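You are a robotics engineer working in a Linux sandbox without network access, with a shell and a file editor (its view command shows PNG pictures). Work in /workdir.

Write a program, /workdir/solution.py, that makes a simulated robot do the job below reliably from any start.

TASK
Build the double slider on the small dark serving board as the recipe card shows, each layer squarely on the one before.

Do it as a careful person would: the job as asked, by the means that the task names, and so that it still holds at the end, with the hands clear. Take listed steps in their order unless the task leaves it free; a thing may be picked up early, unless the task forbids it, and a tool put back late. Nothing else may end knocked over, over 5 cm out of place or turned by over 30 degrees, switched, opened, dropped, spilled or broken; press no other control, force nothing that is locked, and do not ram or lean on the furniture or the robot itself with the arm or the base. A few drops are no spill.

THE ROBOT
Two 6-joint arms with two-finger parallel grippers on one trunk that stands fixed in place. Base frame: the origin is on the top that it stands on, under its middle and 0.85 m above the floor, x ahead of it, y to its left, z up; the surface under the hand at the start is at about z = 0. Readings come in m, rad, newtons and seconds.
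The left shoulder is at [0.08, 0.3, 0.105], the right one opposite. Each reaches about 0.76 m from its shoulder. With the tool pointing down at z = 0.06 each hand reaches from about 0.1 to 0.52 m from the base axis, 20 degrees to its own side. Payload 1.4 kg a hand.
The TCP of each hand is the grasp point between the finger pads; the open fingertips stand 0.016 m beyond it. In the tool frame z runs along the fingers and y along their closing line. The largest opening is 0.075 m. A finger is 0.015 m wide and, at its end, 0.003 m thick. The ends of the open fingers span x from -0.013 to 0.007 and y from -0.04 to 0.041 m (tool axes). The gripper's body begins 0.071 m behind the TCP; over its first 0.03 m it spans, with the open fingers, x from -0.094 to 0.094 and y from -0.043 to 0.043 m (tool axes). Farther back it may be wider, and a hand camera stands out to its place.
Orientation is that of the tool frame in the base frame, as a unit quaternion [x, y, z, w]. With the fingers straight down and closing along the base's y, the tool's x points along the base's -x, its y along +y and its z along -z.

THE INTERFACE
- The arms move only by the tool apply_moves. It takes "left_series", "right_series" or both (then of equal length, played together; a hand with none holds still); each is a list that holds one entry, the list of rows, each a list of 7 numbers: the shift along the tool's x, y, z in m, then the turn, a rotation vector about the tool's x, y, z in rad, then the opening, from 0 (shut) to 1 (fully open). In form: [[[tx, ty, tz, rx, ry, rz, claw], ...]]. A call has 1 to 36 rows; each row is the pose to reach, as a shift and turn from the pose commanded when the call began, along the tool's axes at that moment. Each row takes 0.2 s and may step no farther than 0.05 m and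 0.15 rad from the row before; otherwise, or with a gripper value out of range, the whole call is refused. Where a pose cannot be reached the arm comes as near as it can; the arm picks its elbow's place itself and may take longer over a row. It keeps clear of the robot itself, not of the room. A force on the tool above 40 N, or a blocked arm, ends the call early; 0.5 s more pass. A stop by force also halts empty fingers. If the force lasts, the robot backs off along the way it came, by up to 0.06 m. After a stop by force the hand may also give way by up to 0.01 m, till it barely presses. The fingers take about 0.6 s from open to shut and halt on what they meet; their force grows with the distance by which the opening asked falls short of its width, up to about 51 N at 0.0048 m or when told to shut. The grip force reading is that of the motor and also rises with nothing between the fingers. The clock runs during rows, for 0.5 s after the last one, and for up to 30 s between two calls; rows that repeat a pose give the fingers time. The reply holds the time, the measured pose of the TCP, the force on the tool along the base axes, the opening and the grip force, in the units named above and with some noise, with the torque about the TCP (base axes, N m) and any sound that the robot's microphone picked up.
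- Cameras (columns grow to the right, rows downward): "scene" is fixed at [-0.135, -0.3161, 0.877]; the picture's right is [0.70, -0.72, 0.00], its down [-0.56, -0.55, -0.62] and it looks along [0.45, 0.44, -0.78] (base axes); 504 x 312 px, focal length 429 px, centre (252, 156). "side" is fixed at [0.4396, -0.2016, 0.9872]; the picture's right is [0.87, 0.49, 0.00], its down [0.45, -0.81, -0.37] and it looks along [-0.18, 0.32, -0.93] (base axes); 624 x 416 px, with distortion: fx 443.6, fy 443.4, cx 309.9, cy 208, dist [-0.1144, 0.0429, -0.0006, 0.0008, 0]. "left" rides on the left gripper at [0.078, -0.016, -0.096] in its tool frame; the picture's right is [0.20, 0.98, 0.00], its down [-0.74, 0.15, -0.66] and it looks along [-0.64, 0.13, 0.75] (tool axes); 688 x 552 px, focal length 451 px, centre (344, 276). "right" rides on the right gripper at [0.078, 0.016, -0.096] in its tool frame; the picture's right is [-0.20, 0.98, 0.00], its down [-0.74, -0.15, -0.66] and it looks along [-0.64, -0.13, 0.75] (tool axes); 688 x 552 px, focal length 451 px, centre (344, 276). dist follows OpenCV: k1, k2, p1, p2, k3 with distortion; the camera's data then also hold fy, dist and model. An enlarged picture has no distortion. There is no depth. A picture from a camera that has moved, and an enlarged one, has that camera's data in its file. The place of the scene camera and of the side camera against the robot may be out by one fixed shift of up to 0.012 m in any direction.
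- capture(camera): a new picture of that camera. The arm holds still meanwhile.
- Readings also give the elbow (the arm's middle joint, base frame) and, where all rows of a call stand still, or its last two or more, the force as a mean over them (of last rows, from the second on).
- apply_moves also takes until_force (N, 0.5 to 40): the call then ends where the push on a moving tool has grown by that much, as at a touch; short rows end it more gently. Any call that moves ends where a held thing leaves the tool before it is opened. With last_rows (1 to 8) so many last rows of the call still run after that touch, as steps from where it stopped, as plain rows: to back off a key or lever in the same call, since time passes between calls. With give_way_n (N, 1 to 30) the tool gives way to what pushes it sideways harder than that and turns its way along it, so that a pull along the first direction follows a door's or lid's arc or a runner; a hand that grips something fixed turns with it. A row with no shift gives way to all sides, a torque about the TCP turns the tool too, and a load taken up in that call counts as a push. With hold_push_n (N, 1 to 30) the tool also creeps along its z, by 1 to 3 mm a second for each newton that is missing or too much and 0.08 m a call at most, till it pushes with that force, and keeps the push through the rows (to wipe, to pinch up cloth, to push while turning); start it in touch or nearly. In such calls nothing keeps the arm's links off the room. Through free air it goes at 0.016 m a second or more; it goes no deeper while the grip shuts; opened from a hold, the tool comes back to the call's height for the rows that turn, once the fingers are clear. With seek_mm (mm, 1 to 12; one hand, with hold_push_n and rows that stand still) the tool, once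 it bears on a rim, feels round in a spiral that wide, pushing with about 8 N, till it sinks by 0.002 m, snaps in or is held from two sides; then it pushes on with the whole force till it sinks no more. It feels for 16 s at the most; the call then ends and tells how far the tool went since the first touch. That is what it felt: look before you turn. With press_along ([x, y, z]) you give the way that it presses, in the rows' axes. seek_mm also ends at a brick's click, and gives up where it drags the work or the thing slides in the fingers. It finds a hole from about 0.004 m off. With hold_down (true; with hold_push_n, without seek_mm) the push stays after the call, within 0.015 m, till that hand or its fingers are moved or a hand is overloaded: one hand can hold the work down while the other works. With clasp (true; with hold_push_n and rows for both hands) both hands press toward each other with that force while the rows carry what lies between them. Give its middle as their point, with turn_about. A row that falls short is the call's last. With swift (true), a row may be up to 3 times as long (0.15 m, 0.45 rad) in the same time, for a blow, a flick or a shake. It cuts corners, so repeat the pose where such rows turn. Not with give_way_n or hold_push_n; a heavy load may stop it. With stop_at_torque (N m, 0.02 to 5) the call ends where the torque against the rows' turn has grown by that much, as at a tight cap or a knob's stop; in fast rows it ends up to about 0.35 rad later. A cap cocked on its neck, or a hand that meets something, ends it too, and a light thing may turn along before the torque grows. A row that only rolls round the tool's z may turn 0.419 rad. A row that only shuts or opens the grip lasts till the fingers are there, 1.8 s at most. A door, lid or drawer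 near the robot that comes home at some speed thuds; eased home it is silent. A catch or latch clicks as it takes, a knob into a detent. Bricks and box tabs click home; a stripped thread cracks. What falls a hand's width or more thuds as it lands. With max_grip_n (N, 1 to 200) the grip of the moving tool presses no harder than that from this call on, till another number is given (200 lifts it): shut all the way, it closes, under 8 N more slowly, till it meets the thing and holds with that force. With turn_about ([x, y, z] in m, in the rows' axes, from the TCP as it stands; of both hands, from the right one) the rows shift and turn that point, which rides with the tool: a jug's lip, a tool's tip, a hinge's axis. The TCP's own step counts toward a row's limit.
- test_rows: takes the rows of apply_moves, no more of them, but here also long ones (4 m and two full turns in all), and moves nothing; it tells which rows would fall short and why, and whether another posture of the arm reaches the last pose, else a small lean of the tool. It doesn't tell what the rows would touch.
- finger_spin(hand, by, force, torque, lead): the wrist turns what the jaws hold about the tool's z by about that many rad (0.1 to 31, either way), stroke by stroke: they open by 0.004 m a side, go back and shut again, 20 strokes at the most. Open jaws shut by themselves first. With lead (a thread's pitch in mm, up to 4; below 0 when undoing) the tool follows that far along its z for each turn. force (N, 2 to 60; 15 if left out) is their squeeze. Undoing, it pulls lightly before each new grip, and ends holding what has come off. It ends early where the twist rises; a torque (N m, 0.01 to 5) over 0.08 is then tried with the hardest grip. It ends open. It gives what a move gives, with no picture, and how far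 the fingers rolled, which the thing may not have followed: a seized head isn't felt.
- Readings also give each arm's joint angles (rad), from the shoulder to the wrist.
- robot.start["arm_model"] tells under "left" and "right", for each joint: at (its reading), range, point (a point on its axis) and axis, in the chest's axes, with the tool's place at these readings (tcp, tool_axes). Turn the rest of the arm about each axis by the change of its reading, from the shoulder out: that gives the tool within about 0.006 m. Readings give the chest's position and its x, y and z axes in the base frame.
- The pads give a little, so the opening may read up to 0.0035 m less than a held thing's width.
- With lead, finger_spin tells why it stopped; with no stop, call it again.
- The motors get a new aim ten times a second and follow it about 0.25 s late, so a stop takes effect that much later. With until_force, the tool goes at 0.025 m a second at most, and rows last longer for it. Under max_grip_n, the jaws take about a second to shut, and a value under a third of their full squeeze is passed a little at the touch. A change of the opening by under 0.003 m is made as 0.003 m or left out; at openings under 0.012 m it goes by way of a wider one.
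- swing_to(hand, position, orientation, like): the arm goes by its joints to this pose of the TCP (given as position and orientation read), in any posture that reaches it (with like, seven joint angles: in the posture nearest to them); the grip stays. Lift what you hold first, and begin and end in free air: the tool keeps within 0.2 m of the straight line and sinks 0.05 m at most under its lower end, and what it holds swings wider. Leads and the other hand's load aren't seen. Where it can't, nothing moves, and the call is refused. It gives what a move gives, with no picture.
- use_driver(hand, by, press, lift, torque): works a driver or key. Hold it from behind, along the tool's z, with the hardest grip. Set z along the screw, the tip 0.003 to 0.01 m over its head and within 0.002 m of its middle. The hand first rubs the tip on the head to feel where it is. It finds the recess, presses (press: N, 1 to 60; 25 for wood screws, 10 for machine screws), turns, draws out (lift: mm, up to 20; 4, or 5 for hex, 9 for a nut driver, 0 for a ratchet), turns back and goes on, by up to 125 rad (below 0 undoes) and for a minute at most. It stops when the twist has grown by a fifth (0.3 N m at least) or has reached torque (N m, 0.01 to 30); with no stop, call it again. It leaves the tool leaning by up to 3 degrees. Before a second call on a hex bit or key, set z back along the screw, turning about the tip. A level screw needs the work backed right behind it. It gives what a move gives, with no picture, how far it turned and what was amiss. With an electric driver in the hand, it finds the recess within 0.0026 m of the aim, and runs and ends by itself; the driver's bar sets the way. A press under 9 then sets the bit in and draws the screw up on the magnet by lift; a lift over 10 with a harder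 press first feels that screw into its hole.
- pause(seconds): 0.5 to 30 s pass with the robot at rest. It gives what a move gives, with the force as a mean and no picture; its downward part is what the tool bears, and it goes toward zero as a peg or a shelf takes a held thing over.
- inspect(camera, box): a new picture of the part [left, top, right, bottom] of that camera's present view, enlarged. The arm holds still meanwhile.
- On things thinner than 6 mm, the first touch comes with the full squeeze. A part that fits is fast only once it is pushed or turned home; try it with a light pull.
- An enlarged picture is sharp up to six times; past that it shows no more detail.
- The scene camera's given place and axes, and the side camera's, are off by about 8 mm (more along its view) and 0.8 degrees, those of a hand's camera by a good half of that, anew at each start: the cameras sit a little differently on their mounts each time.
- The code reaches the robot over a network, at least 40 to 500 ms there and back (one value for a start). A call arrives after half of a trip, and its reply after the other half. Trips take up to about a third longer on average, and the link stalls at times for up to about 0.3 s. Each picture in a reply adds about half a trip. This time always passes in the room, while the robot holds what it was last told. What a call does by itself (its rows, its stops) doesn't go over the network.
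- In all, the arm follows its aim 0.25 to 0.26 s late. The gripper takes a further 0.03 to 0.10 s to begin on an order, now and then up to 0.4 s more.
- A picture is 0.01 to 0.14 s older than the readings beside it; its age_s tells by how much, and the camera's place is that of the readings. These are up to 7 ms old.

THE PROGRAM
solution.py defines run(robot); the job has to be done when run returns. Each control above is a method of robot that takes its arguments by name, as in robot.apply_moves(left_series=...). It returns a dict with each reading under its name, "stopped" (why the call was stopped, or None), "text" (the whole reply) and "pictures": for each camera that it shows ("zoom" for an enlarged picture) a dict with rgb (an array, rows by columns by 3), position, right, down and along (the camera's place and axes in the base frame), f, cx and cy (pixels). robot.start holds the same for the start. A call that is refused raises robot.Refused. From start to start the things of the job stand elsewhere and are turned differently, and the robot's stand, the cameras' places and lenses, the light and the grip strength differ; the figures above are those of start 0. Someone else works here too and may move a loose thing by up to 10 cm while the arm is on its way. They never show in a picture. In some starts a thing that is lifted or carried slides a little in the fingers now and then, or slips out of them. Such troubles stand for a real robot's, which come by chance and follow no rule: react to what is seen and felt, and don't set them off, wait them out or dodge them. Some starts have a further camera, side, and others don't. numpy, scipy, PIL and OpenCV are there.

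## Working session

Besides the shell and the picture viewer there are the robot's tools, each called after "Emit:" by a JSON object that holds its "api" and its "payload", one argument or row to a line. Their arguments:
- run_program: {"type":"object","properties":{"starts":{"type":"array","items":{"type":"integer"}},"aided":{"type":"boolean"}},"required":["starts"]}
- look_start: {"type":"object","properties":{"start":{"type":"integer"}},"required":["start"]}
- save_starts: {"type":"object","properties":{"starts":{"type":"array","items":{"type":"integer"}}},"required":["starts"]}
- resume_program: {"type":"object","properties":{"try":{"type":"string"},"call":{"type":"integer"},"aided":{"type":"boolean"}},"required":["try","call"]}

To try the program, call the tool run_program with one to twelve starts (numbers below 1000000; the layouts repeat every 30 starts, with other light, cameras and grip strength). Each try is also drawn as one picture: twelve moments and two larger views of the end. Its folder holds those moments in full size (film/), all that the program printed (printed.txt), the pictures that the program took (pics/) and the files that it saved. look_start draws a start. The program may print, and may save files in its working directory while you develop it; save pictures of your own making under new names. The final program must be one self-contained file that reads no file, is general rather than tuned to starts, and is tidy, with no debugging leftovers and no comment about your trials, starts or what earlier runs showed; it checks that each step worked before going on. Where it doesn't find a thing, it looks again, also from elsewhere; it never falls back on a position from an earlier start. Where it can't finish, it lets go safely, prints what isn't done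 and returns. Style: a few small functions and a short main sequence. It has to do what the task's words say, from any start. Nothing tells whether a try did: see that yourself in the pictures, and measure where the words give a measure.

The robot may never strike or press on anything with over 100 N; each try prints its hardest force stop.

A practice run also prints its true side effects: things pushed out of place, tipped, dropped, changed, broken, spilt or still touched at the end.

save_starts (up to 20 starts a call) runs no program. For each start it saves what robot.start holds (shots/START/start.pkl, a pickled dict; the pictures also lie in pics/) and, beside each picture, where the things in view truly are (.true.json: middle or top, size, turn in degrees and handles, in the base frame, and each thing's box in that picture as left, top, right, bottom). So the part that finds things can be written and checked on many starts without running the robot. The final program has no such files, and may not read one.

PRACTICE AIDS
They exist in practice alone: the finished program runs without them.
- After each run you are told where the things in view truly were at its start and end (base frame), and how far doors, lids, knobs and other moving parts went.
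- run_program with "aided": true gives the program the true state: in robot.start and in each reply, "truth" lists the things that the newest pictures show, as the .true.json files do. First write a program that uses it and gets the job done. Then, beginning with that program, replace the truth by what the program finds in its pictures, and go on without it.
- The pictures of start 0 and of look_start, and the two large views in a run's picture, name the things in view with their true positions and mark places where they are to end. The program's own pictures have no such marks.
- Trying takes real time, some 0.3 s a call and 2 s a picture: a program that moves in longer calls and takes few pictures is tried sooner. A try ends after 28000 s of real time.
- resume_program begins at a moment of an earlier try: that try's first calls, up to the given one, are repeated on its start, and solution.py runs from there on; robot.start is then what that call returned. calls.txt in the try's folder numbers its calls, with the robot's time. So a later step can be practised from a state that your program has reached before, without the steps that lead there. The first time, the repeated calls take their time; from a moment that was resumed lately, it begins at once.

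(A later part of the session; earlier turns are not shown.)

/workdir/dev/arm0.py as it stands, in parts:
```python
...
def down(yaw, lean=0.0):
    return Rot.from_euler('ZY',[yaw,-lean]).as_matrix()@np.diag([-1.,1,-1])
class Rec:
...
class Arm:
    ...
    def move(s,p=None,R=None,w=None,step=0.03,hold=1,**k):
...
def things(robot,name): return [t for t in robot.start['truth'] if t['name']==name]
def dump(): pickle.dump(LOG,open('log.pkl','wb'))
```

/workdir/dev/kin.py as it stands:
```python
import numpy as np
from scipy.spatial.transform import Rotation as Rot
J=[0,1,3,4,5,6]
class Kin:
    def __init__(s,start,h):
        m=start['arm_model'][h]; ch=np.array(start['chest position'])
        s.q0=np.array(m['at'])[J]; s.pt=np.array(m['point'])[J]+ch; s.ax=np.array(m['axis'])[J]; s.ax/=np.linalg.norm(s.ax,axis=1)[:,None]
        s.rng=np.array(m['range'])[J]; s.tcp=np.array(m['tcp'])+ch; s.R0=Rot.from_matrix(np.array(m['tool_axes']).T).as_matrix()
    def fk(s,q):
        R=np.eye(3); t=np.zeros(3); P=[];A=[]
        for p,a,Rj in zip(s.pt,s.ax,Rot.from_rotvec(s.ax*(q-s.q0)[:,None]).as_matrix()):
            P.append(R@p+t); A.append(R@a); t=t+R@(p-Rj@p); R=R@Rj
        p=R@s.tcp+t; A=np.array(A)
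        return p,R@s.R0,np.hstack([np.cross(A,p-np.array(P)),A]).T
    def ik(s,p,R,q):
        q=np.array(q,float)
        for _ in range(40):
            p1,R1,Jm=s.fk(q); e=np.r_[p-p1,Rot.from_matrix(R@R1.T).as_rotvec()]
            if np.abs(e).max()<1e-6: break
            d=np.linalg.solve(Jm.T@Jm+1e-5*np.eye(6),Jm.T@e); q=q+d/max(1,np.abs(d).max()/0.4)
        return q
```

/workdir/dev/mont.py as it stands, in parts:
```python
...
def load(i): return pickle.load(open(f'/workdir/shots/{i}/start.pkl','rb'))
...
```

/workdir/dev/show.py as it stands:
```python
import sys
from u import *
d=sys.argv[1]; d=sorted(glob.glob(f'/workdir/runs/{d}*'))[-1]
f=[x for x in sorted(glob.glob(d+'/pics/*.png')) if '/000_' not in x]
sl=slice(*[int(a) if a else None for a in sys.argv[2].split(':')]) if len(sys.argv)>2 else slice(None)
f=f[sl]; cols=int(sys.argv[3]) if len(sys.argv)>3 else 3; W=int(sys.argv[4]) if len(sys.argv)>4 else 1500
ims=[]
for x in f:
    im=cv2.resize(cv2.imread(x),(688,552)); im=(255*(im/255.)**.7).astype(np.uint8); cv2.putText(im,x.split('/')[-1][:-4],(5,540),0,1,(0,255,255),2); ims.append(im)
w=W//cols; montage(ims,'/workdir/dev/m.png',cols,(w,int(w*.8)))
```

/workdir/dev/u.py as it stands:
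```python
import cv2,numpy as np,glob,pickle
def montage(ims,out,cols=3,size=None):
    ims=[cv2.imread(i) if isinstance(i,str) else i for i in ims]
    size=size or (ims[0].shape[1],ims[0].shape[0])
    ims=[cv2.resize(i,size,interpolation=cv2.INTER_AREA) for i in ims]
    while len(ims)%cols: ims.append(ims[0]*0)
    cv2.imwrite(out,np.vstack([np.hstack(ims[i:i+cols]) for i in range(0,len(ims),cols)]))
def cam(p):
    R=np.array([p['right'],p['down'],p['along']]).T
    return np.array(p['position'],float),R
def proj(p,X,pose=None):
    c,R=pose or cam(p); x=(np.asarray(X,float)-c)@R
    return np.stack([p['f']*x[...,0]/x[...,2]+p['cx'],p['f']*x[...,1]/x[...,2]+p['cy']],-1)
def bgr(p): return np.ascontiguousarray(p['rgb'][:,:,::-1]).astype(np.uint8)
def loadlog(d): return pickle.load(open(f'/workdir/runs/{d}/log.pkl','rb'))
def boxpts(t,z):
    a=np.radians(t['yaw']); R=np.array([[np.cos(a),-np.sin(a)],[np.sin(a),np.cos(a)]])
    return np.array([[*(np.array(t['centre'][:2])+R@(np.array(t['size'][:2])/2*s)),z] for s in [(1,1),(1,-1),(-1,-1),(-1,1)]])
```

View /workdir/dev/m.png

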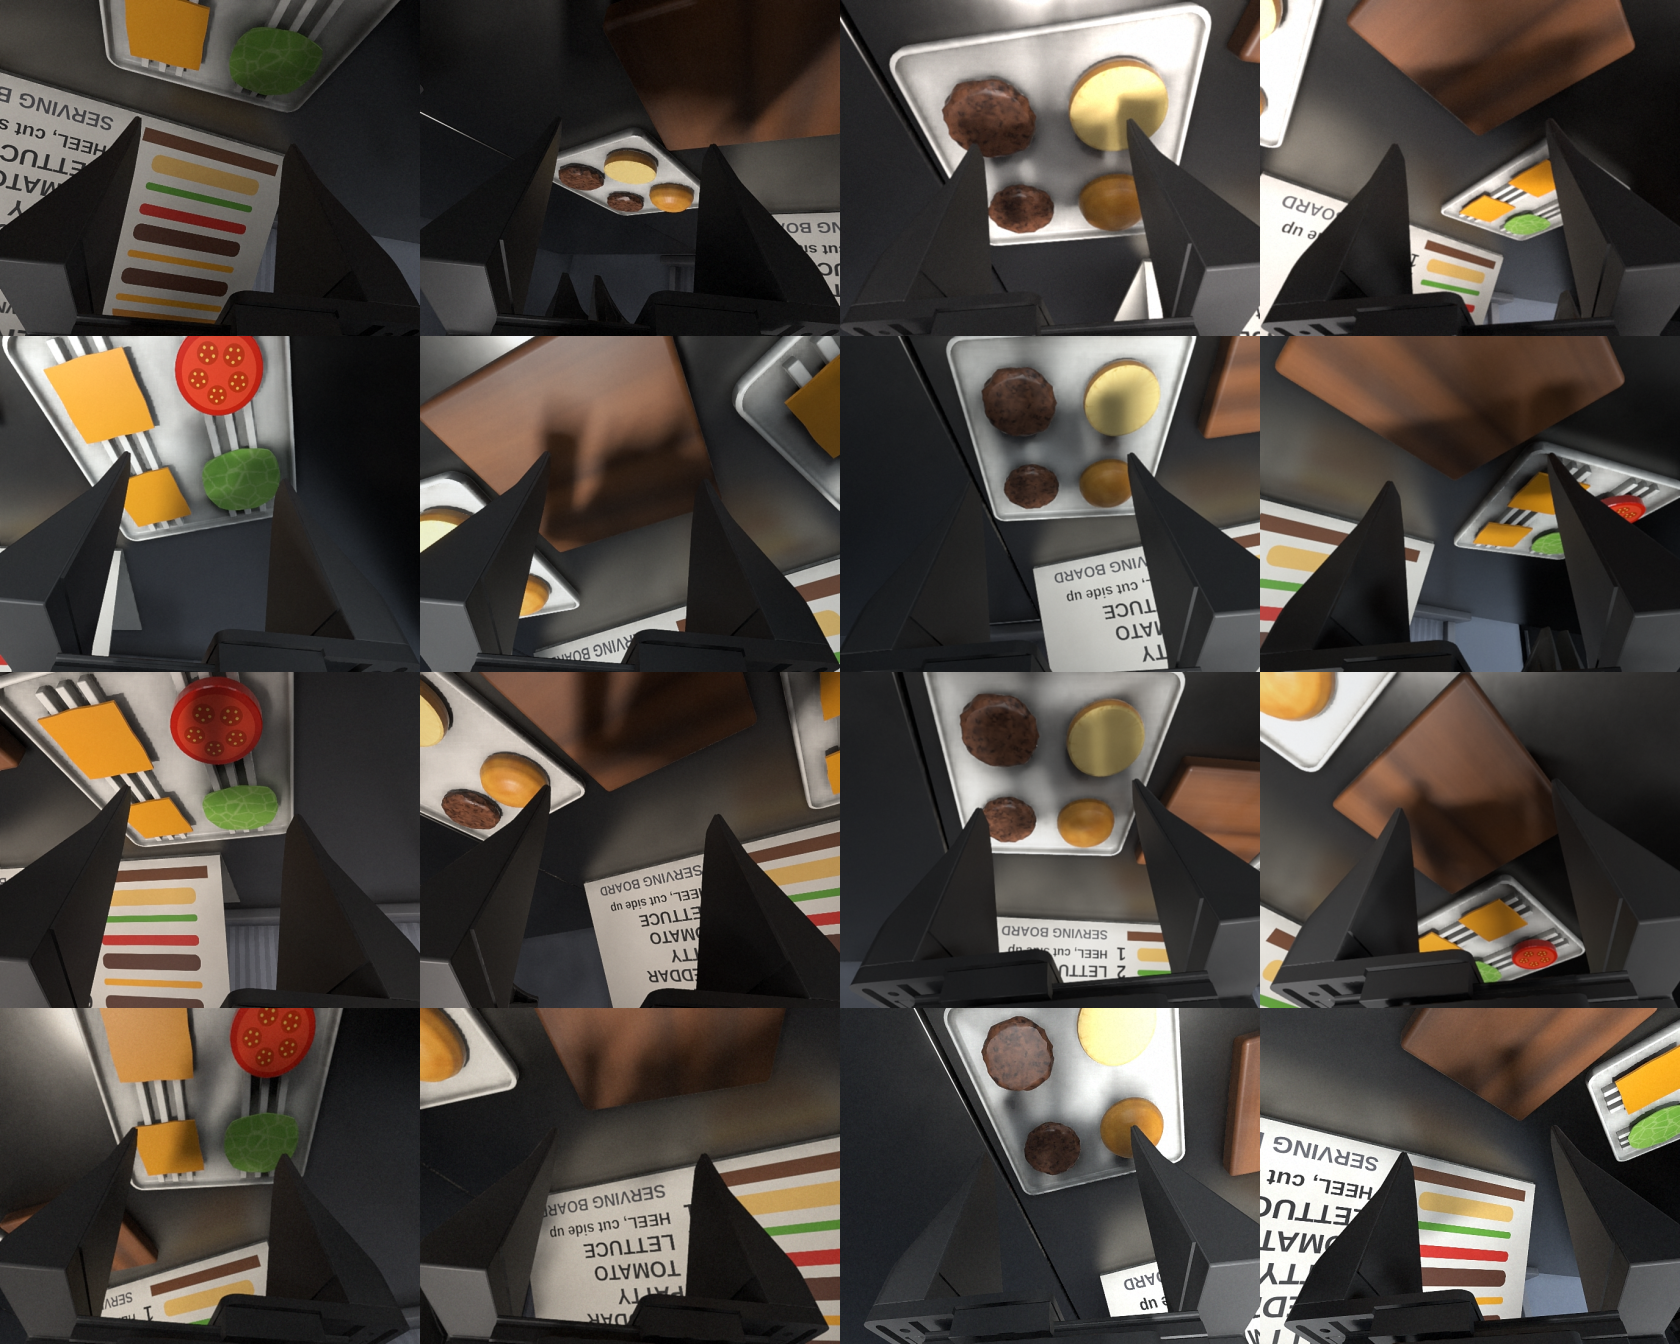

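View /workdir/dev/m2.png

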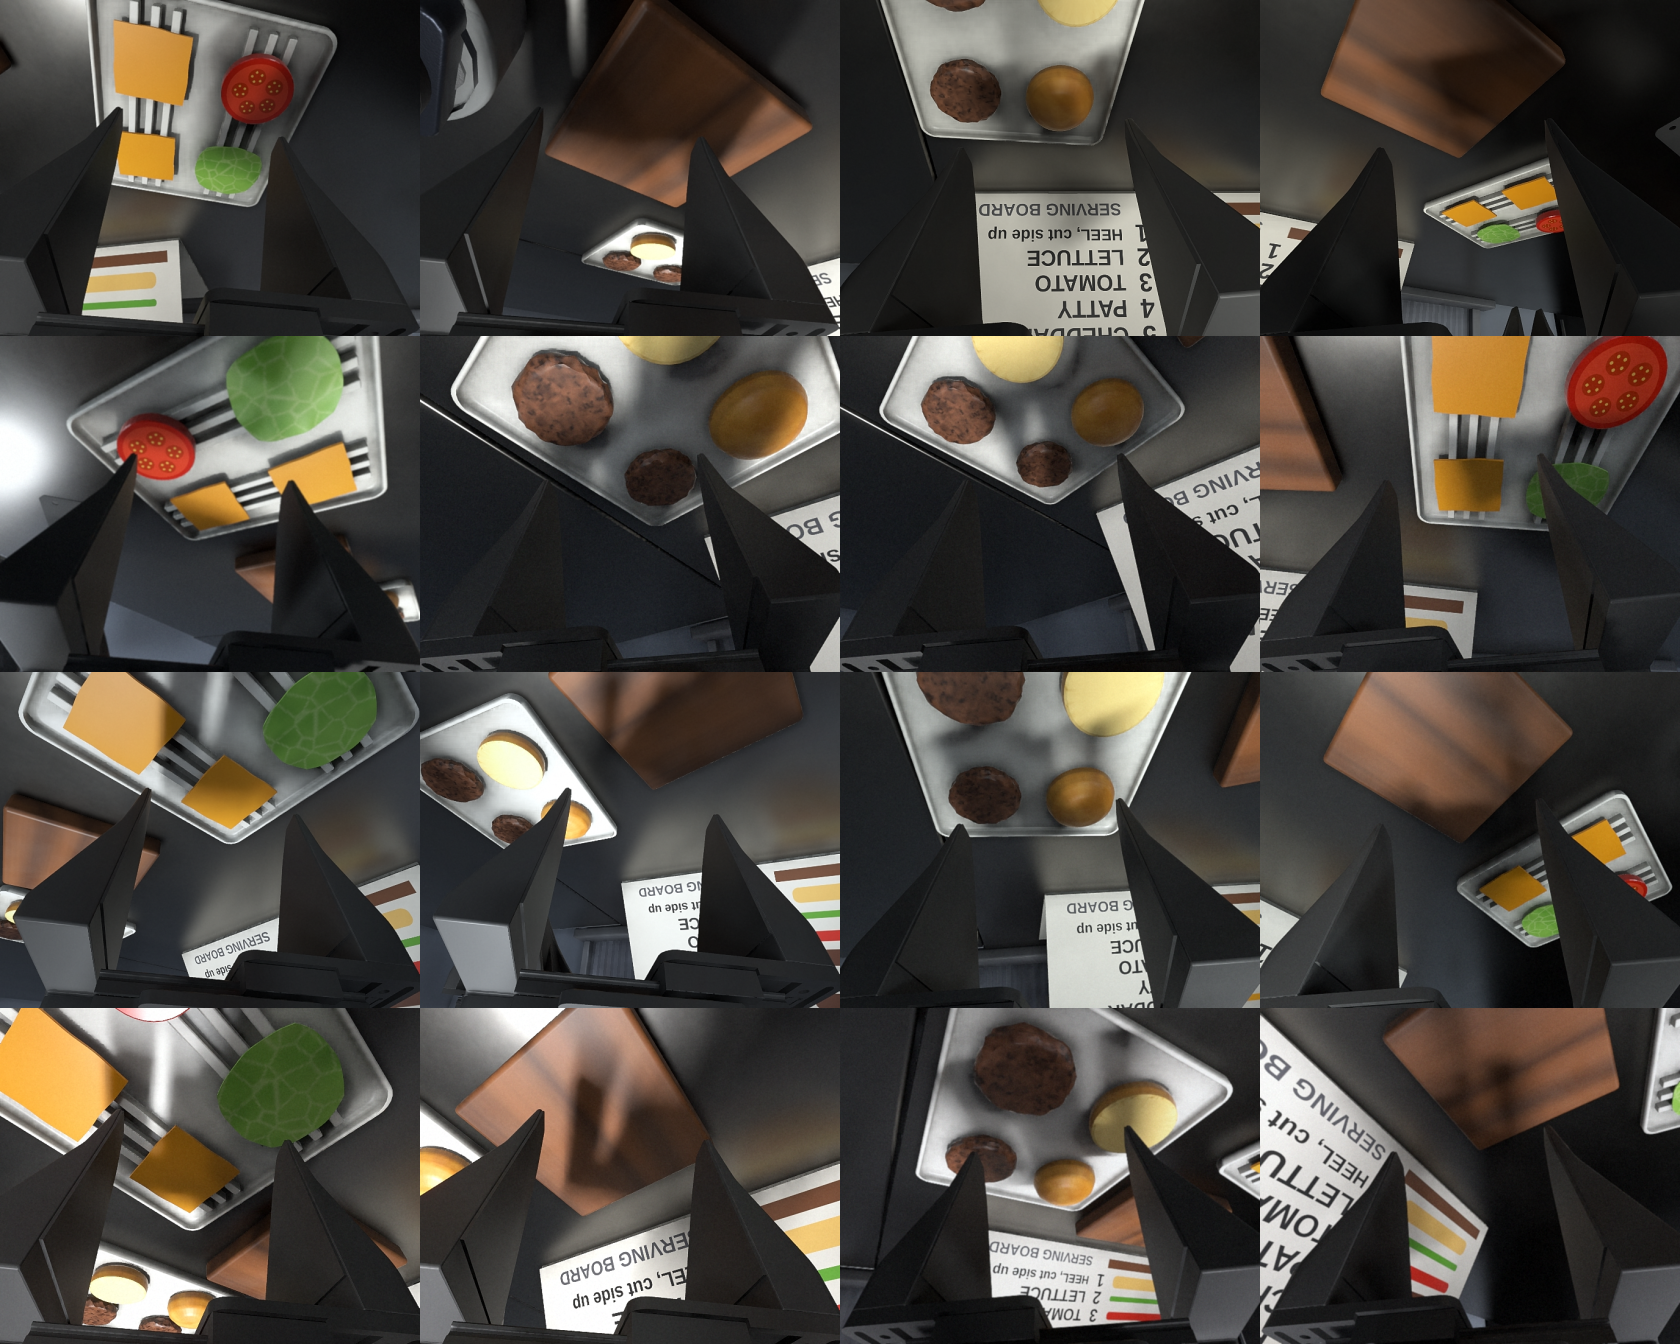

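```bash
cd /workdir; cat > dev/e5.py <<'E'
def run(robot):
    r=Rec(robot)
    try:
        a=Arm(r,'right'); c=np.array(things(r,'bun tray')[0]['centre'])
        a.move([c[0]-0.075,c[1],0.07],down(0))
        for w in (0.075,0.045,0.015):
            a.move(w=w,hold=4); r.capture(camera='right')
            if w==0.045: r.inspect(camera='right',box=[230,170,470,362])
        a.move(w=0.075,hold=4)
        a.move([0.2,-0.12,0.075],down(1.3))
        l=Arm(r,'left'); l.move([0.25,0.03,0.05],down(0.1),w=0.04,step=0.02)
        r.capture(camera='right')
    finally: dump()
E
cat dev/arm0.py dev/e5.py > solution.py
```

```text
(no output)
```

Emit:
{"api": "run_program", "payload": {
  "starts": [0],
  "aided": true
}}

```text
start 0: the program ran to its end; ended at 18 s after 12 calls; force stops 0; side effects: none; picture: runs/006_start0/film.png
truly, at the start (base frame, m): slider heel middle [0.273, -0.113, 0.012]; lettuce leaf middle [0.398, 0.252, 0.013], its own corners [[0.375, 0.279, 0.013], [0.372, 0.229, 0.013], [0.42, 0.226, 0.013], [0.423, 0.275, 0.013]], 100% lying open; tomato slice middle [0.308, 0.258, 0.017]; slider patty middle [0.274, -0.193, 0.011]; slider patty middle [0.365, -0.189, 0.01]; cheddar slice middle [0.303, 0.178, 0.013], its own corners [[0.278, 0.206, 0.013], [0.275, 0.154, 0.013], [0.328, 0.15, 0.013], [0.331, 0.203, 0.013]], 100% lying open; cheddar slice middle [0.393, 0.172, 0.013], its own corners [[0.366, 0.199, 0.013], [0.367, 0.146, 0.013], [0.42, 0.146, 0.013], [0.42, 0.199, 0.013]], 100% lying open; slider crown middle [0.363, -0.113, 0.015]; serving board middle [0.204, 0.026, 0.01], turned -15.0 degrees; garnish tray middle [0.351, 0.215, 0.006], turned -94.0 degrees; bun tray middle [0.318, -0.152, 0.006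], turned -90.0 degrees; recipe card middle [0.606, 0.115, 0.133], turned -99.0 degrees
truly, at the end (base frame, m): slider heel middle [0.273, -0.113, 0.012]; lettuce leaf middle [0.398, 0.252, 0.013], its own corners [[0.375, 0.279, 0.013], [0.372, 0.229, 0.013], [0.42, 0.226, 0.013], [0.423, 0.275, 0.013]], 100% lying open; tomato slice middle [0.308, 0.258, 0.017]; slider patty middle [0.274, -0.193, 0.011]; slider patty middle [0.365, -0.189, 0.01]; cheddar slice middle [0.303, 0.178, 0.013], its own corners [[0.278, 0.206, 0.013], [0.275, 0.154, 0.013], [0.328, 0.15, 0.013], [0.331, 0.203, 0.013]], 100% lying open; cheddar slice middle [0.393, 0.172, 0.013], its own corners [[0.366, 0.199, 0.013], [0.367, 0.146, 0.013], [0.42, 0.146, 0.013], [0.42, 0.199, 0.013]], 100% lying open; slider crown middle [0.363, -0.113, 0.015]; serving board middle [0.204, 0.026, 0.01], turned -15.0 degrees; bun tray middle [0.318, -0.152, 0.006], turned -90.0 degrees; garnish tray middle [0.351, 0.215, 0.006], turned -94.0 degrees; recipe card middle [0.606, 0.115, 0.133], turned -99.0 degrees
```

```bash
cd /workdir/dev; python3 show.py 006 : 3 1900
```

```text
(no output)
```

View /workdir/dev/m.png

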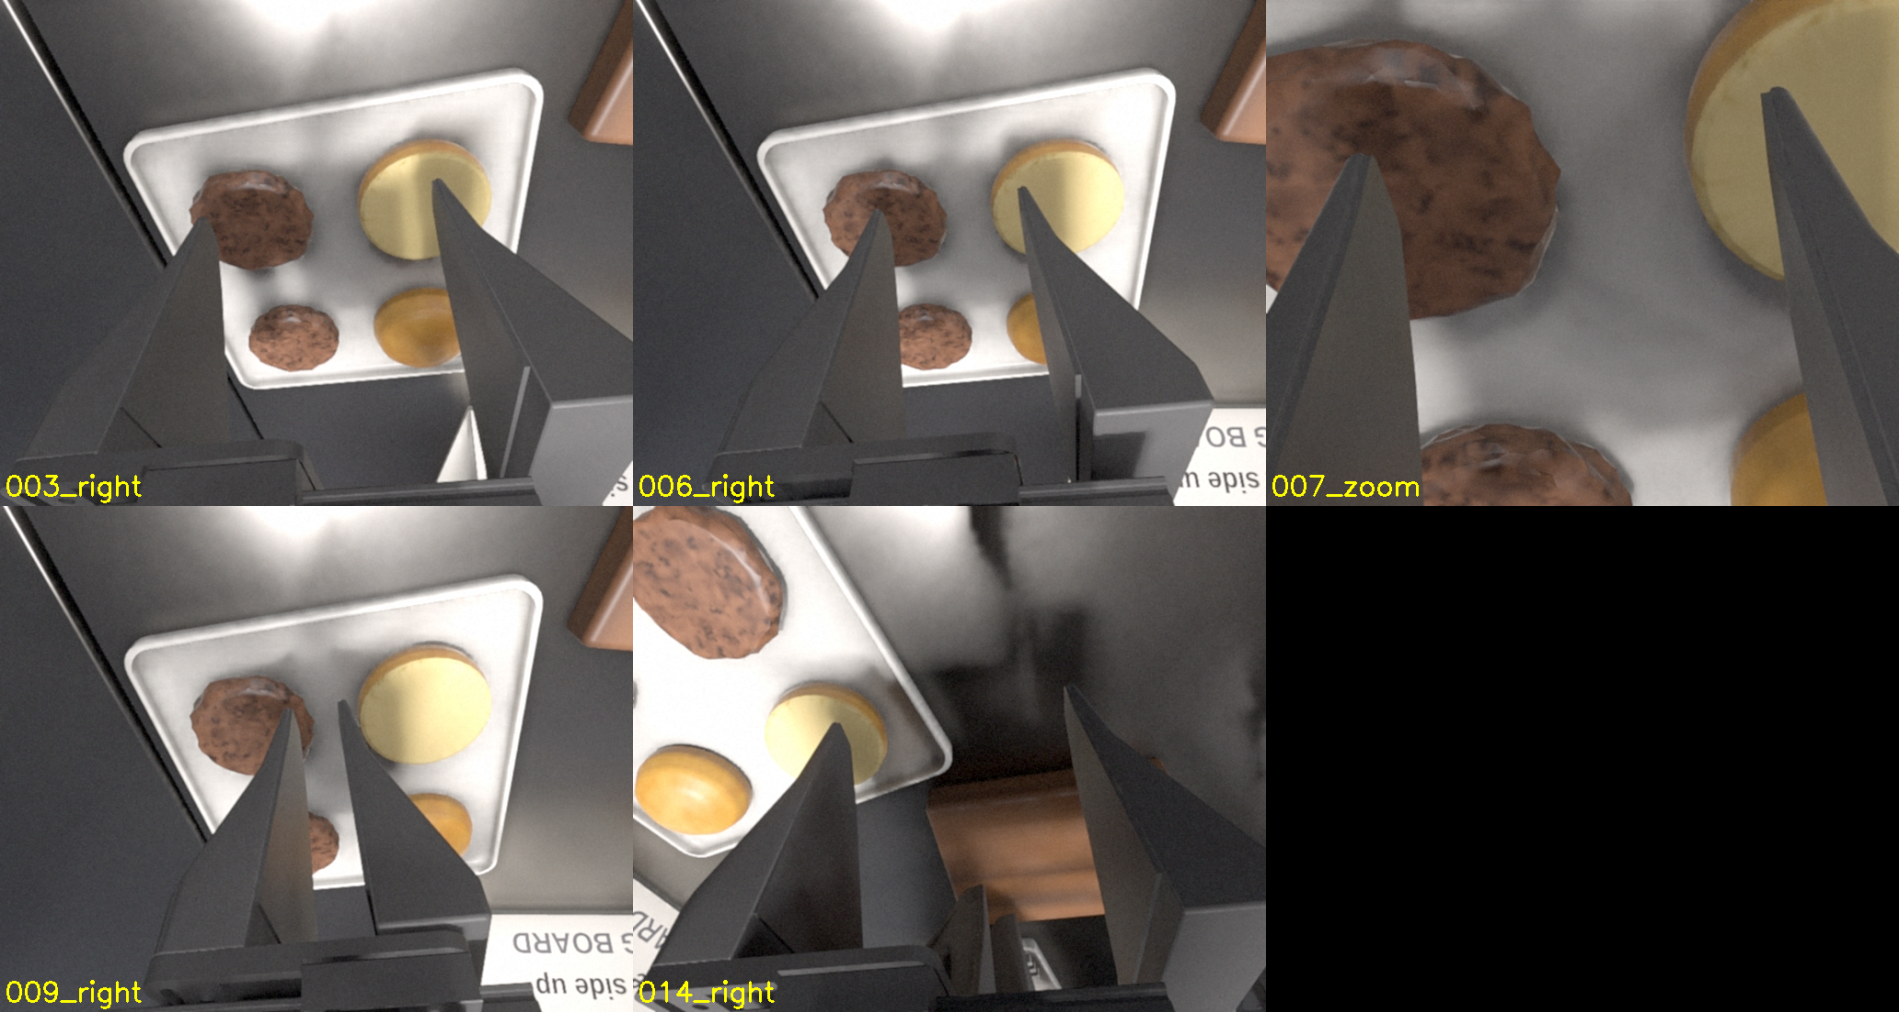

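```bash
cd /workdir/dev; cat > ds.py <<'E'
from u import *; from mont import load
from scipy.spatial.transform import Rotation as Rot
def handpics(run):
    L=loadlog(run); out=[]; last=L[0][2]
    for n,k,r in L:
        if 'left_position' in r: last=r
        if n in('start','capture'):
            for h in('left','right'):
                if h in r['pictures']: out.append(dict(h=h,pic=r['pictures'][h],rep=last,w=last[h+'_grip_width'],truth=r.get('truth'),run=run))
    return out
E
python3 - <<'E'
from ds import *
np.set_printoptions(precision=4,suppress=True,linewidth=200)
M={'left':[],'right':[]}
for d in sorted(glob.glob('../runs/005*')):
    for x in handpics(d.split('/')[-1]):
        h=x['h']; c,R=cam(x['pic']); Rt=Rot.from_quat(x['rep'][h+'_orientation']).as_matrix(); M[h].append(np.r_[Rt.T@(c-x['rep'][h+'_position']),Rot.from_matrix(Rt.T@R).as_rotvec()])
for h in M: print(h,np.mean(M[h],0),np.std(M[h],0))
m=np.mean(M['right'],0); c=m[:3]+[-0.0008,0,0]; R=Rot.from_rotvec(m[3:]).as_matrix()
def ray(u,v): return R@[(u-344)/451,(v-276)/451,1]
for y,pts in((-0.0375,[(224,236),(236,266),(243,370),(250,478),(222,250),(109,490)]),(0.0375,[(471,197),(475,255),(533,522)])):
    for u,v in pts:
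        d=ray(u,v); print(y,(u,v),c+d*(y-c[1])/d[1])
# outer edge: intersect the mirrored planes of sight
A=[(217,238),(185,288),(130,348),(81,402)]; B=[(478,195),(522,250),(609,313),(688,373)]
for u,v in A:
    best=None
    for t in np.arange(.04,.2,.0002):
        X=c+ray(u,v)*t; x=(X*[1,-1,1]-c)@R; q=x[:2]/x[2]*451+[344,276]
        e=abs(np.interp(q[1],[b[1] for b in B],[b[0] for b in B])-q[0])+1e3*(q[1]>380 or q[1]<190)
        if best is None or e<best[0]: best=(e,X,q)
    print(best)
E
```

```text
left [ 0.0783 -0.0164 -0.0967 -0.5999 -0.4882  1.3035] [0.0005 0.0005 0.0005 0.0028 0.0027 0.0037]
right [ 0.0782  0.0162 -0.0961 -0.515  -0.6331  1.6895] [0.0005 0.0006 0.0004 0.0031 0.0033 0.0034]
-0.0375 (224, 236) [ 0.0035 -0.0375  0.0185]
-0.0375 (236, 266) [-0.0077 -0.0375  0.017 ]
-0.0375 (243, 370) [-0.0275 -0.0375 -0.01  ]
-0.0375 (250, 478) [-0.0457 -0.0375 -0.0353]
-0.0375 (222, 250) [ 0.0022 -0.0375  0.013 ]
-0.0375 (109, 490) [ 0.0109 -0.0375 -0.063 ]
0.0375 (471, 197) [0.0054 0.0375 0.0136]
0.0375 (475, 255) [-0.0127  0.0375  0.0098]
0.0375 (533, 522) [-0.0472  0.0375 -0.0525]
(np.float64(0.06875953464714257), array([ 0.002 , -0.0409,  0.0204]), array([478.0688, 192.5582]))
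(np.float64(0.0062157048626545475), array([ 0.0048, -0.0431, -0.0057]), array([510.7246, 235.898 ]))
(np.float64(0.05402203209905565), array([ 0.0086, -0.0483, -0.0289]), array([570.1149, 284.881 ]))
(np.float64(0.13335363421390412), array([ 0.0088, -0.0539, -0.0426]), array([633.0199, 331.3442]))
```

```bash
cd /workdir/dev; cat > fing.py <<'E'
from ds import *
from scipy.ndimage import map_coordinates
from scipy.optimize import least_squares
np.set_printoptions(precision=4,suppress=True,linewidth=200)
NOM={'left':np.array([0.0783,-0.0164,-0.0967,-0.5999,-0.4882,1.3035]),'right':np.array([0.0782,0.0162,-0.0961,-0.515,-0.6331,1.6895])}
def poly(s):
    return np.array([[s[0],0,-.035],[s[1],0,-.01],[s[2],0,.016],[s[3],0,.016],[s[3],s[4],.016],[s[5],s[6],-.004],[s[7],s[8],-.02],[s[9],s[10],-.04]])
S0=np.array([-.045,-.0275,-.008,.005,.003,.005,.0056,.007,.009,.009,.016])
NS=[8,12,6,2,12,8,8]
def pts(s,w):
    P=poly(s); A=[];T=[]
    for a,b,n in zip(P,P[1:],NS):
        for t in (np.arange(n)+.5)/n: A.append(a+(b-a)*t); T.append(b-a)
    A=np.array(A)+[0,w/2,0]; T=np.array(T); m=np.array([1,-1,1])
    return np.vstack([A,A*m]),np.vstack([T,T*m])
def pr(h,e,X):
    R=Rot.from_rotvec(e[3:]).as_matrix()@Rot.from_rotvec(NOM[h][3:]).as_matrix(); x=(X-NOM[h][:3]-e[:3])@R
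    return x[...,:2]/x[...,2:]*451+[343.5,275.5]
def nrm(h,e,X,T):
    d=pr(h,e,X+T*.01)-pr(h,e,X); d/=np.linalg.norm(d,axis=1)[:,None]; return d[:,::-1]*[1,-1]
def prep(x):
    im=np.sqrt(x['pic']['rgb'].astype(np.float32)+4); x['g']=cv2.GaussianBlur(im,(0,0),1.0); x['g2']=cv2.GaussianBlur(im,(0,0),2.0)
def samp(im,U): return cv2.remap(im,U[...,0].astype(np.float32),U[...,1].astype(np.float32),cv2.INTER_LINEAR,borderMode=cv2.BORDER_REPLICATE)
def coarse(G,s):
    h=G[0]['h']; g=np.arange(-.013,.0131,.001); D=np.stack(np.meshgrid(g,g,g,indexing='ij'),-1).reshape(-1,3); sc=0
    for x in G[:5]:
        X,T=pts(s,x['w']); X,T=X[::2],T[::2]; n=nrm(h,np.zeros(6),X,T); U=pr(h,np.zeros(6),X[None]-D[:,None])
        sc=sc+np.minimum(np.abs(samp(x['g2'],U+2*n)-samp(x['g2'],U-2*n)).mean(-1),.7).mean(1)
    return np.r_[D[np.argmax(sc)],0,0,0]
def meas(x,e,s,L):
    X,T=pts(s,x['w']); U=pr(x['h'],e,X); n=nrm(x['h'],e,X,T); t=np.arange(-L-1,L+1.1,.5)
    P=samp(x['g'],U[:,None]+n[:,None]*t[:,None]); g=np.abs(P[:,2:]-P[:,:-2]).mean(-1); t=t[1:-1]
    k=np.clip(g.argmax(1),1,len(t)-2); i=np.arange(len(k)); a,b,c=g[i,k-1],g[i,k],g[i,k+1]
    ok=(b>.3)&(b>=a)&(b>=c); d=t[k]+.25*(a-c)/np.minimum(a-2*b+c,-1e-6)
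    return ok,U+n*d[:,None],n
if __name__=='__main__':
    groups=[]
    for d in sorted(glob.glob('../runs/005*')):
        P=[x for x in handpics(d.split('/')[-1]) if x['w']>.045]
        for h in('left','right'): groups.append([x for x in P if x['h']==h])
    for i in range(20):
        st=load(i)
        if i not in(0,1,2,7,9,12,15,19):
            for h in('left','right'): groups.append([dict(h=h,pic=st['pictures'][h],w=st[h+'_grip_width'])])
    for G in groups:
        for x in G: prep(x)
    s=S0.copy(); E=np.array([coarse(G,s) for G in groups])
    for L in (7,5,3,3):
        Ms=[[meas(x,e,s,L) for x in G] for G,e in zip(groups,E)]
        def res(G,M,e,s): return np.concatenate([((pr(x['h'],e,pts(s,x['w'])[0])-U)*n).sum(1)[ok] for x,(ok,U,n) in zip(G,M)]+[e/np.array([.003]*3+[.005]*3)*2])
        # gauss-newton with Schur-free dense solve
        for it in range(3):
            N=11+6*len(E); H=np.zeros((N,N)); b=np.zeros(N)
            for i,(G,M) in enumerate(zip(groups,Ms)):
                r=res(G,M,E[i],s); Jm=np.array([(res(G,M,E[i]+d[11:],s+d[:11])-r)/1e-6 for d in np.eye(17)*1e-6]).T
                w=1/(1+(r/.7)**2); w[-6:]=1; ix=np.r_[:11,11+6*i:17+6*i]; H[np.ix_(ix,ix)]+=Jm.T@(Jm*w[:,None]); b[ix]+=Jm.T@(w*r)
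            d=-np.linalg.solve(H+np.eye(N)*1e3,b); s+=d[:11]; E+=d[11:].reshape(-1,6)
        print(L,s,np.median(np.concatenate([np.abs(res(G,M,e,s)) for G,M,e in zip(groups,Ms,E)])))
    print(poly(s))
    for G,M,e in list(zip(groups,Ms,E))[:22]: r=res(G,M,e,s)[:-6]; print(G[0]['h'],len(r),'%.2f'%np.mean(abs(r)<1),(e[:3]*1e3).round(1),np.degrees(e[3:]).round(2))
    print(E.mean(0),E.std(0), E[0::2].mean(0),E[1::2].mean(0))
    pickle.dump((s,{(G[0].get('run'),G[0]['h']):e for G,e in zip(groups,E)}),open('fing.pkl','wb'))
E
python3 fing.py
```

```text
7 [-0.0432 -0.0263 -0.0068  0.0055  0.0028  0.0057  0.0059  0.0074  0.0092  0.0074  0.0181] 0.5152295082239341
5 [-0.0431 -0.0263 -0.0066  0.0055  0.0028  0.0059  0.0058  0.0073  0.0093  0.0071  0.0183] 0.4589536471899861
3 [-0.0432 -0.0263 -0.0065  0.0055  0.0028  0.006   0.0058  0.0072  0.0094  0.007   0.0184] 0.4263592296697067
3 [-0.0432 -0.0263 -0.0065  0.0055  0.0028  0.006   0.0058  0.0072  0.0094  0.007   0.0184] 0.4184294954037987
[[-0.0432  0.     -0.035 ]
 [-0.0263  0.     -0.01  ]
 [-0.0065  0.      0.016 ]
 [ 0.0055  0.      0.016 ]
 [ 0.0055  0.0028  0.016 ]
 [ 0.006   0.0058 -0.004 ]
 [ 0.0072  0.0094 -0.02  ]
 [ 0.007   0.0184 -0.04  ]]
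left 699 0.81 [-0.8 -2.6 -1.4] [ 0.33  0.15 -0.06]
right 605 0.74 [ 0.9 -0.1 -1.7] [ 0.31  0.15 -0.3 ]
left 672 0.83 [-0.8  1.6 -0. ] [ 0.03  0.01 -0.04]
right 643 0.79 [-1.9  0.5  2.7] [ 0.12 -0.05  0.14]
left 705 0.83 [-7.3  0.1  8.1] [ 0.02 -0.02  0.12]
right 673 0.77 [-2.4 -3.4 -3.7] [-0.13 -0.09  0.33]
left 656 0.82 [ 3.5 -1.1 -4.3] [-0.03  0.04 -0.1 ]
right 703 0.82 [ 3.5 -2.8 -6.2] [-0.    0.26  0.28]
left 617 0.82 [-4.2  4.8  0.5] [ 0.01 -0.13 -0.29]
right 630 0.78 [-4.5  2.1  7.7] [-0.11 -0.17  0.09]
left 425 0.77 [-0.5 -0.7  0.4] [ 0.38 -0.04  0.08]
right 971 0.81 [ 0.3  3.6 -2.6] [-0.14  0.06 -0.  ]
left 730 0.83 [ 2.4 -6.3 -6.8] [ 0.42 -0.25 -0.07]
right 545 0.74 [0.8 5.6 3.6] [ 0.1   0.02 -0.27]
left 709 0.80 [-7.8  4.8  2.9] [ 0.3  -0.5  -0.01]
right 603 0.72 [ 0.8  0.3 -3.4] [-0.04  0.33 -0.15]
left 67 0.93 [ 8.1  2.6 -4.7] [-0.06  0.03 -0.09]
right 39 0.79 [-0.4  1.4 -0.7] [-0.04 -0.01 -0.01]
left 62 0.47 [8.  8.8 8.9] [-0.1   0.3  -0.17]
right 72 0.71 [ 3.1 -1.8 -0.7] [-0.29  0.11  0.25]
left 63 0.86 [ 5.7 -0.1 -3. ] [ 0.18  0.05 -0.2 ]
right 66 0.82 [-4.8  0.1  5.7] [ 0.19  0.08 -0.15]
[ 0.      0.0006  0.      0.001  -0.     -0.0005] [0.0036 0.0036 0.0039 0.0031 0.0025 0.0027] [ 0.      0.0005  0.0007  0.0026 -0.0005 -0.0016] [-0.      0.0007 -0.0007 -0.0006  0.0004  0.0006]
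```

```bash
cd /workdir/dev; cat > sil.py <<'E'
from fing import *
from kin import Kin,J
FS,FE=pickle.load(open('fing.pkl','rb'))
def rings(spec,n=48):
    a=(np.arange(n)+.5)*2*np.pi/n; c,s=np.cos(a),np.sin(a)
    return np.vstack([np.c_[np.sign(c)*(hx-r)+r*c,np.sign(s)*(hy-r)+r*s,np.full(n,z)] for z,hx,hy,r in spec])
def disc(*zr): return rings([(z,r,r,r) for z,r in zr])
SH={'tray':rings([(0.0,.080,.090,.008),(.0105,.085,.095,.012),(.012,.084,.094,.011)]),
 'board':rings([(.0,.063,.063,.003),(.002,.065,.065,.004),(.018,.065,.065,.004),(.02,.063,.063,.003)]),
 'heel':disc((0,.025),(.005,.0285),(.016,.0285)),'crown':disc((0,.027),(.006,.0285),(.014,.026),(.021,.018),(.026,.006)),
 'patty':disc((0,.026),(.003,.028),(.009,.028),(.012,.026)),'tomato':disc((0,.0267),(.008,.0267)),
 'cheddar':rings([(0,.0265,.0265,.001),(.002,.0265,.0265,.001)]),'lettuce':rings([(0,.029,.029,.024),(.0015,.029,.029,.024)])}
Z0=dict(tray=0,board=0,heel=.004,crown=.004,patty=.004,tomato=.0125,cheddar=.012,lettuce=.012)
def kindof(n):
    for k in SH:
        if k in n: return k
def truthings(T):
    out=[]
    for t in T:
        k=kindof(t['name'])
        if not k: continue
        yaw=np.radians(t.get('yaw',0))
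        if 'own_corners' in t: c=np.array(t['own_corners']); d=c[1]-c[0]+c[2]-c[3]; yaw=np.arctan2(d[1],d[0])
        out.append([k,np.array([*t['centre'][:2],Z0[k],yaw])])
    return out
def place(X,p):
    c,s=np.cos(p[3]),np.sin(p[3]); return X@np.array([[c,s,0],[-s,c,0],[0,0,1]])+p[:3]
def px(C,X):
    x=(X-C[0])@C[1]; return x[...,:2]/x[...,2:]*451+[343.5,275.5]
def outline(C,X,p,gap=7):
    W=place(X,p)
    if ((W-C[0])@C[1][:,2]).min()<.02: return None
    U=px(C,W); i=cv2.convexHull(U.astype(np.float32),returnPoints=False)[:,0]; i=np.r_[i,i[0]]
    s=np.r_[0,np.cumsum(np.linalg.norm(np.diff(U[i],axis=0),axis=1))]; t=np.linspace(0,s[-1],int(np.clip(s[-1]/gap,24,160)),endpoint=False)
    Y=np.stack([np.interp(t,s,X[i,k]) for k in range(3)],1); V=px(C,place(Y,p)); d=np.roll(V,-1,0)-np.roll(V,1,0); n=d[:,::-1]*[1,-1]/np.linalg.norm(d,axis=1)[:,None]
    return Y,V,n,U[i]
def ramp(x,a,b): return np.clip((x-a)/(b-a),0,1)
def member(k,P):
    L=np.log(P+8); a=L[...,0]-L[...,1]; b=L[...,1]-L[...,2]
    if k=='tray': return L.mean(-1)*.9-np.hypot(a,b)
    if k=='lettuce': return ramp(b-a,.1,.7)
    if k=='tomato': return ramp(a,.1,.7)
    if k in('patty','board'): return ramp(a,.05,.28)
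    if k=='heel': return ramp(b,.08,.35)
    return ramp(b,.1,.55)
def edges(g,k,V,n,L):
    t=np.arange(-L-4,L+4.1); P=samp(g,V[:,None]+n[:,None]*t[:,None]); m=member(k,P)
    step=np.clip((m[:,:-8]+m[:,1:-7]-m[:,7:-1]-m[:,8:])/2,0,1)
    gr=np.linalg.norm(P[:,2:]-P[:,:-2],axis=-1); sc=step*np.sqrt(gr[:,3:-3]); j=sc.argmax(1); i=np.arange(len(j))
    a,b,c=gr[i,j+2],gr[i,j+3],gr[i,j+4]; d=t[j+4]+np.clip(.5*(a-c)/np.minimum(a-2*b+c,-1e-6),-1,1)
    return step[i,j]>.3,d
def fmask(h,e,w):
    m=np.zeros((552,688),np.uint8); P=np.vstack([poly(FS),[[.012,0,-.065],[.012,.04,-.06],[-.05,0,-.06]]])+[0,w/2,0]
    for s in(1,-1): cv2.fillConvexPoly(m,cv2.convexHull(pr(h,e,P*[1,s,1]).astype(np.int32)),1)
    m[455:]=1; m[:2]=1; m[:,:2]=1; m[:,-2:]=1
    return cv2.dilate(m,np.ones((11,11),np.uint8))
def camof(h,e,p,R): return p+R@(NOM[h][:3]+e[:3]),R@Rot.from_rotvec(e[3:]).as_matrix()@Rot.from_rotvec(NOM[h][3:]).as_matrix()
def toolof(x,d=np.zeros(6)):
    h=x['h']; return np.array(x['rep'][h+'_position'])+d[:3],Rot.from_rotvec(d[3:]).as_matrix()@Rot.from_quat(x['rep'][h+'_orientation']).as_matrix()
def measure(x,C,TH,L):
    out=[]; O=[outline(C,SH[k],p) for k,p in TH]; m=x['mask'].copy()
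    for grp in(0,1):
        for i,((k,p),o) in enumerate(zip(TH,O)):
            if o is None or (k in('tray','board'))!=grp or np.linalg.norm(p[:3]-C[0])>.36: continue
            Y,V,n,_=o; ok=samp(1-m,V[None])[0]*(V[:,0]>0)*(V[:,0]<687)*(V[:,1]>0)>0
            if ok.sum()<8: continue
            f,d=edges(x['im'],k,V[ok],n[ok],L)
            if f.sum()>5: out.append((i,Y[ok][f],(V[ok]+n[ok]*d[:,None])[f],n[ok][f]))
        for (k,p),o in zip(TH,O):
            if o is not None and k not in('tray','board'): cv2.fillConvexPoly(m,o[3].astype(np.int32),1); cv2.polylines(m,[o[3].astype(np.int32)],True,1,8)
    return out
E
cat > ba.py <<'E'
from sil import *
np.set_printoptions(precision=1,suppress=True,linewidth=200)
def solve(run):
    P=[x for x in handpics(run)][2:]; TH=truthings(loadlog(run)[0][2]['truth']); T0=np.array([p for k,p in TH])
    if '15' in run: P=P[:5]+P[8:13]
    prev={'left':np.zeros(6),'right':np.zeros(6)}
    for x in P:
        x['e']=FE[run,x['h']]; x['mask']=fmask(x['h'],x['e'],x['w']); x['im']=cv2.GaussianBlur(x['pic']['rgb'].astype(np.float32),(0,0),.8); x['d']=prev[x['h']].copy()
        for L in(45,30,20,12,8,5):
            M=measure(x,camof(x['h'],x['e'],*toolof(x,x['d'])),TH,L)
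            f=lambda d:np.concatenate([((px(camof(x['h'],x['e'],*toolof(x,d)),place(Y,TH[i][1]))-U)*n).sum(1) for i,Y,U,n in M]+[d/([.006]*3+[.05]*3)*2])
            x['d']=least_squares(f,x['d'],loss='cauchy',f_scale=L/5,x_scale=[.001]*3+[.01]*3).x
        prev[x['h']]=x['d']
    T=T0.copy(); nt=len(T)*3; ix3=[0,1,3]
    for L in(6,4,4):
        for k in range(len(T)): TH[k][1]=T[k]
        for x in P: x['M']=measure(x,camof(x['h'],x['e'],*toolof(x,x['d'])),TH,L)
        for it in range(3):
            N=nt+6*len(P); H=np.zeros((N,N)); b=np.zeros(N); pw=np.tile([1/.0004,1/.0004,1/.01],len(T))**2*4
            H[:nt,:nt]+=np.diag(pw); b[:nt]+=pw*(T-T0)[:,ix3].ravel()
            for j,x in enumerate(P):
                s=nt+6*j; pw=(2/np.array([.006]*3+[.05]*3))**2; H[s:s+6,s:s+6]+=np.diag(pw); b[s:s+6]+=pw*x['d']
                Cs=[camof(x['h'],x['e'],*toolof(x,x['d']+d)) for d in np.vstack([np.zeros(6),np.eye(6)*1e-6])]; x['r']=[]
                for i,Y,U,n in x['M']:
                    f=lambda C,p:((px(C,place(Y,p))-U)*n).sum(1); r=f(Cs[0],T[i]); x['r'].append((TH[i][0],r,Y))
                    Jm=(np.array([f(Cs[0],T[i]+np.eye(4)[k]*1e-6) for k in ix3]+[f(C,T[i]) for C in Cs[1:]])-r).T/1e-6
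                    w=1/(1+(r/1.)**2)*(.1 if TH[i][0] in('patty','lettuce') else 1); ix=np.r_[3*i:3*i+3,s:s+6]; H[np.ix_(ix,ix)]+=Jm.T@(Jm*w[:,None]); b[ix]+=Jm.T@(w*r)
            d=-np.linalg.solve(H,b); T[:,ix3]+=d[:nt].reshape(-1,3)
            for j,x in enumerate(P): x['d']=x['d']+d[nt+6*j:nt+6*j+6]; x['H']=H[nt+6*j:nt+6*j+6,nt+6*j:nt+6*j+6]
    for k in range(len(T)): TH[k][1]=T[k]
    return P,TH
def draw(x,TH):
    im=bgr(x['pic']); im=(255*(im/255.)**.7).astype(np.uint8); C=camof(x['h'],x['e'],*toolof(x,x['d']))
    for k,p in TH:
        o=outline(C,SH[k],p)
        if o: cv2.polylines(im,[(o[3]*16).astype(np.int32)],True,(255,255,0),1,cv2.LINE_AA,4)
    for i,Y,U,n in x['M']:
        for u in U: cv2.circle(im,tuple(np.round(u).astype(int)),1,(255,0,255),-1)
    return im
if __name__=='__main__':
    R={}
    for d in sorted(glob.glob('../runs/005*')):
        run=d.split('/')[-1]; P,TH=solve(run); R[run]=([{k:v for k,v in x.items() if k not in('im','mask')} for x in P],TH)
    pickle.dump(R,open('ba.pkl','wb'))
    for k in SH:
        r=np.concatenate([r for P,_ in R.values() for x in P for kk,r,Y in x['r'] if kk==k]); print(k,len(r),np.percentile(r,[10,25,50,75,90]))
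    P,TH=R['005_start0']
    for x in P: print(x['h'],x['d'][:3]*1e3,np.degrees(x['d'][3:]),sum(len(r) for _,r,_ in x['r']),'%.2f'%np.median(np.abs(np.concatenate([r for _,r,_ in x['r']]))))
    montage([draw(R[a][0][b],R[a][1]) for a,b in(('005_start0',9),('005_start7',1),('005_start12',1),('005_start1',6),('005_start12',9),('005_start9',1))],'m.png',3,(620,497))
E
time python3 ba.py
```

```text
tray 7367 [-0.6 -0.2  0.   0.2  0.7]
board 4871 [-0.5 -0.1  0.   0.3  0.9]
heel 2231 [-0.6  0.   0.7  1.8  3. ]
crown 2077 [-2.9 -1.9 -0.9 -0.   0.8]
patty 3465 [-3.2 -1.4  0.6  2.3  3.8]
tomato 1684 [-0.7 -0.3 -0.   0.2  0.9]
cheddar 4956 [-1.6 -0.9 -0.3  0.2  0.7]
lettuce 1757 [-5.  -4.9 -3.7 -2.5 -1.4]
left [-1.7 -5.5  1.1] [-2.6 -4.  -0.6] 275 0.30
left [-2.6 -6.6  6.9] [-1.8 -4.  -1.8] 148 0.50
left [-3.9 -6.9  6. ] [-2.5 -3.3 -0.9] 186 0.66
left [-0.9 -5.   5.6] [-1.7 -4.1 -1.8] 170 0.34
left [-1.3 -4.5  4.5] [-1.8 -4.4 -1. ] 205 0.39
left [ -9.  -13.6   2.7] [-3.8 -1.8 -0.8] 218 0.47
left [-15.1 -14.3   5.7] [-3.8 -0.6 -1. ] 113 0.48
left [-10.6 -14.1   5.8] [-3.8 -1.9 -1.5] 174 0.36
right [ 0.6 -0.3 -0.1] [-1.   0.6  1.2] 188 0.56
right [ 0.9 -2.9  0.2] [-0.2  0.5  1.7] 310 1.01
right [ 0.7 -1.7  0.6] [0.2 0.2 2.2] 250 1.23
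right [ 1.3 -1.5  0.1] [-0.9  0.9  1.5] 243 0.55
right [-0.2 -0.9  0.6] [-0.1  0.   1.9] 267 1.04
right [ 2.  -2.5  0.5] [-0.9  0.3  1.2] 180 0.34
right [-0.8 -1.9 -0.4] [-1.3  0.2  1.5] 121 0.21
right [ 0.9 -1.6  1.2] [-0.7  0.2  1.8] 224 0.34
real	0m16.694s
user	0m16.142s
sys	0m0.467s
```

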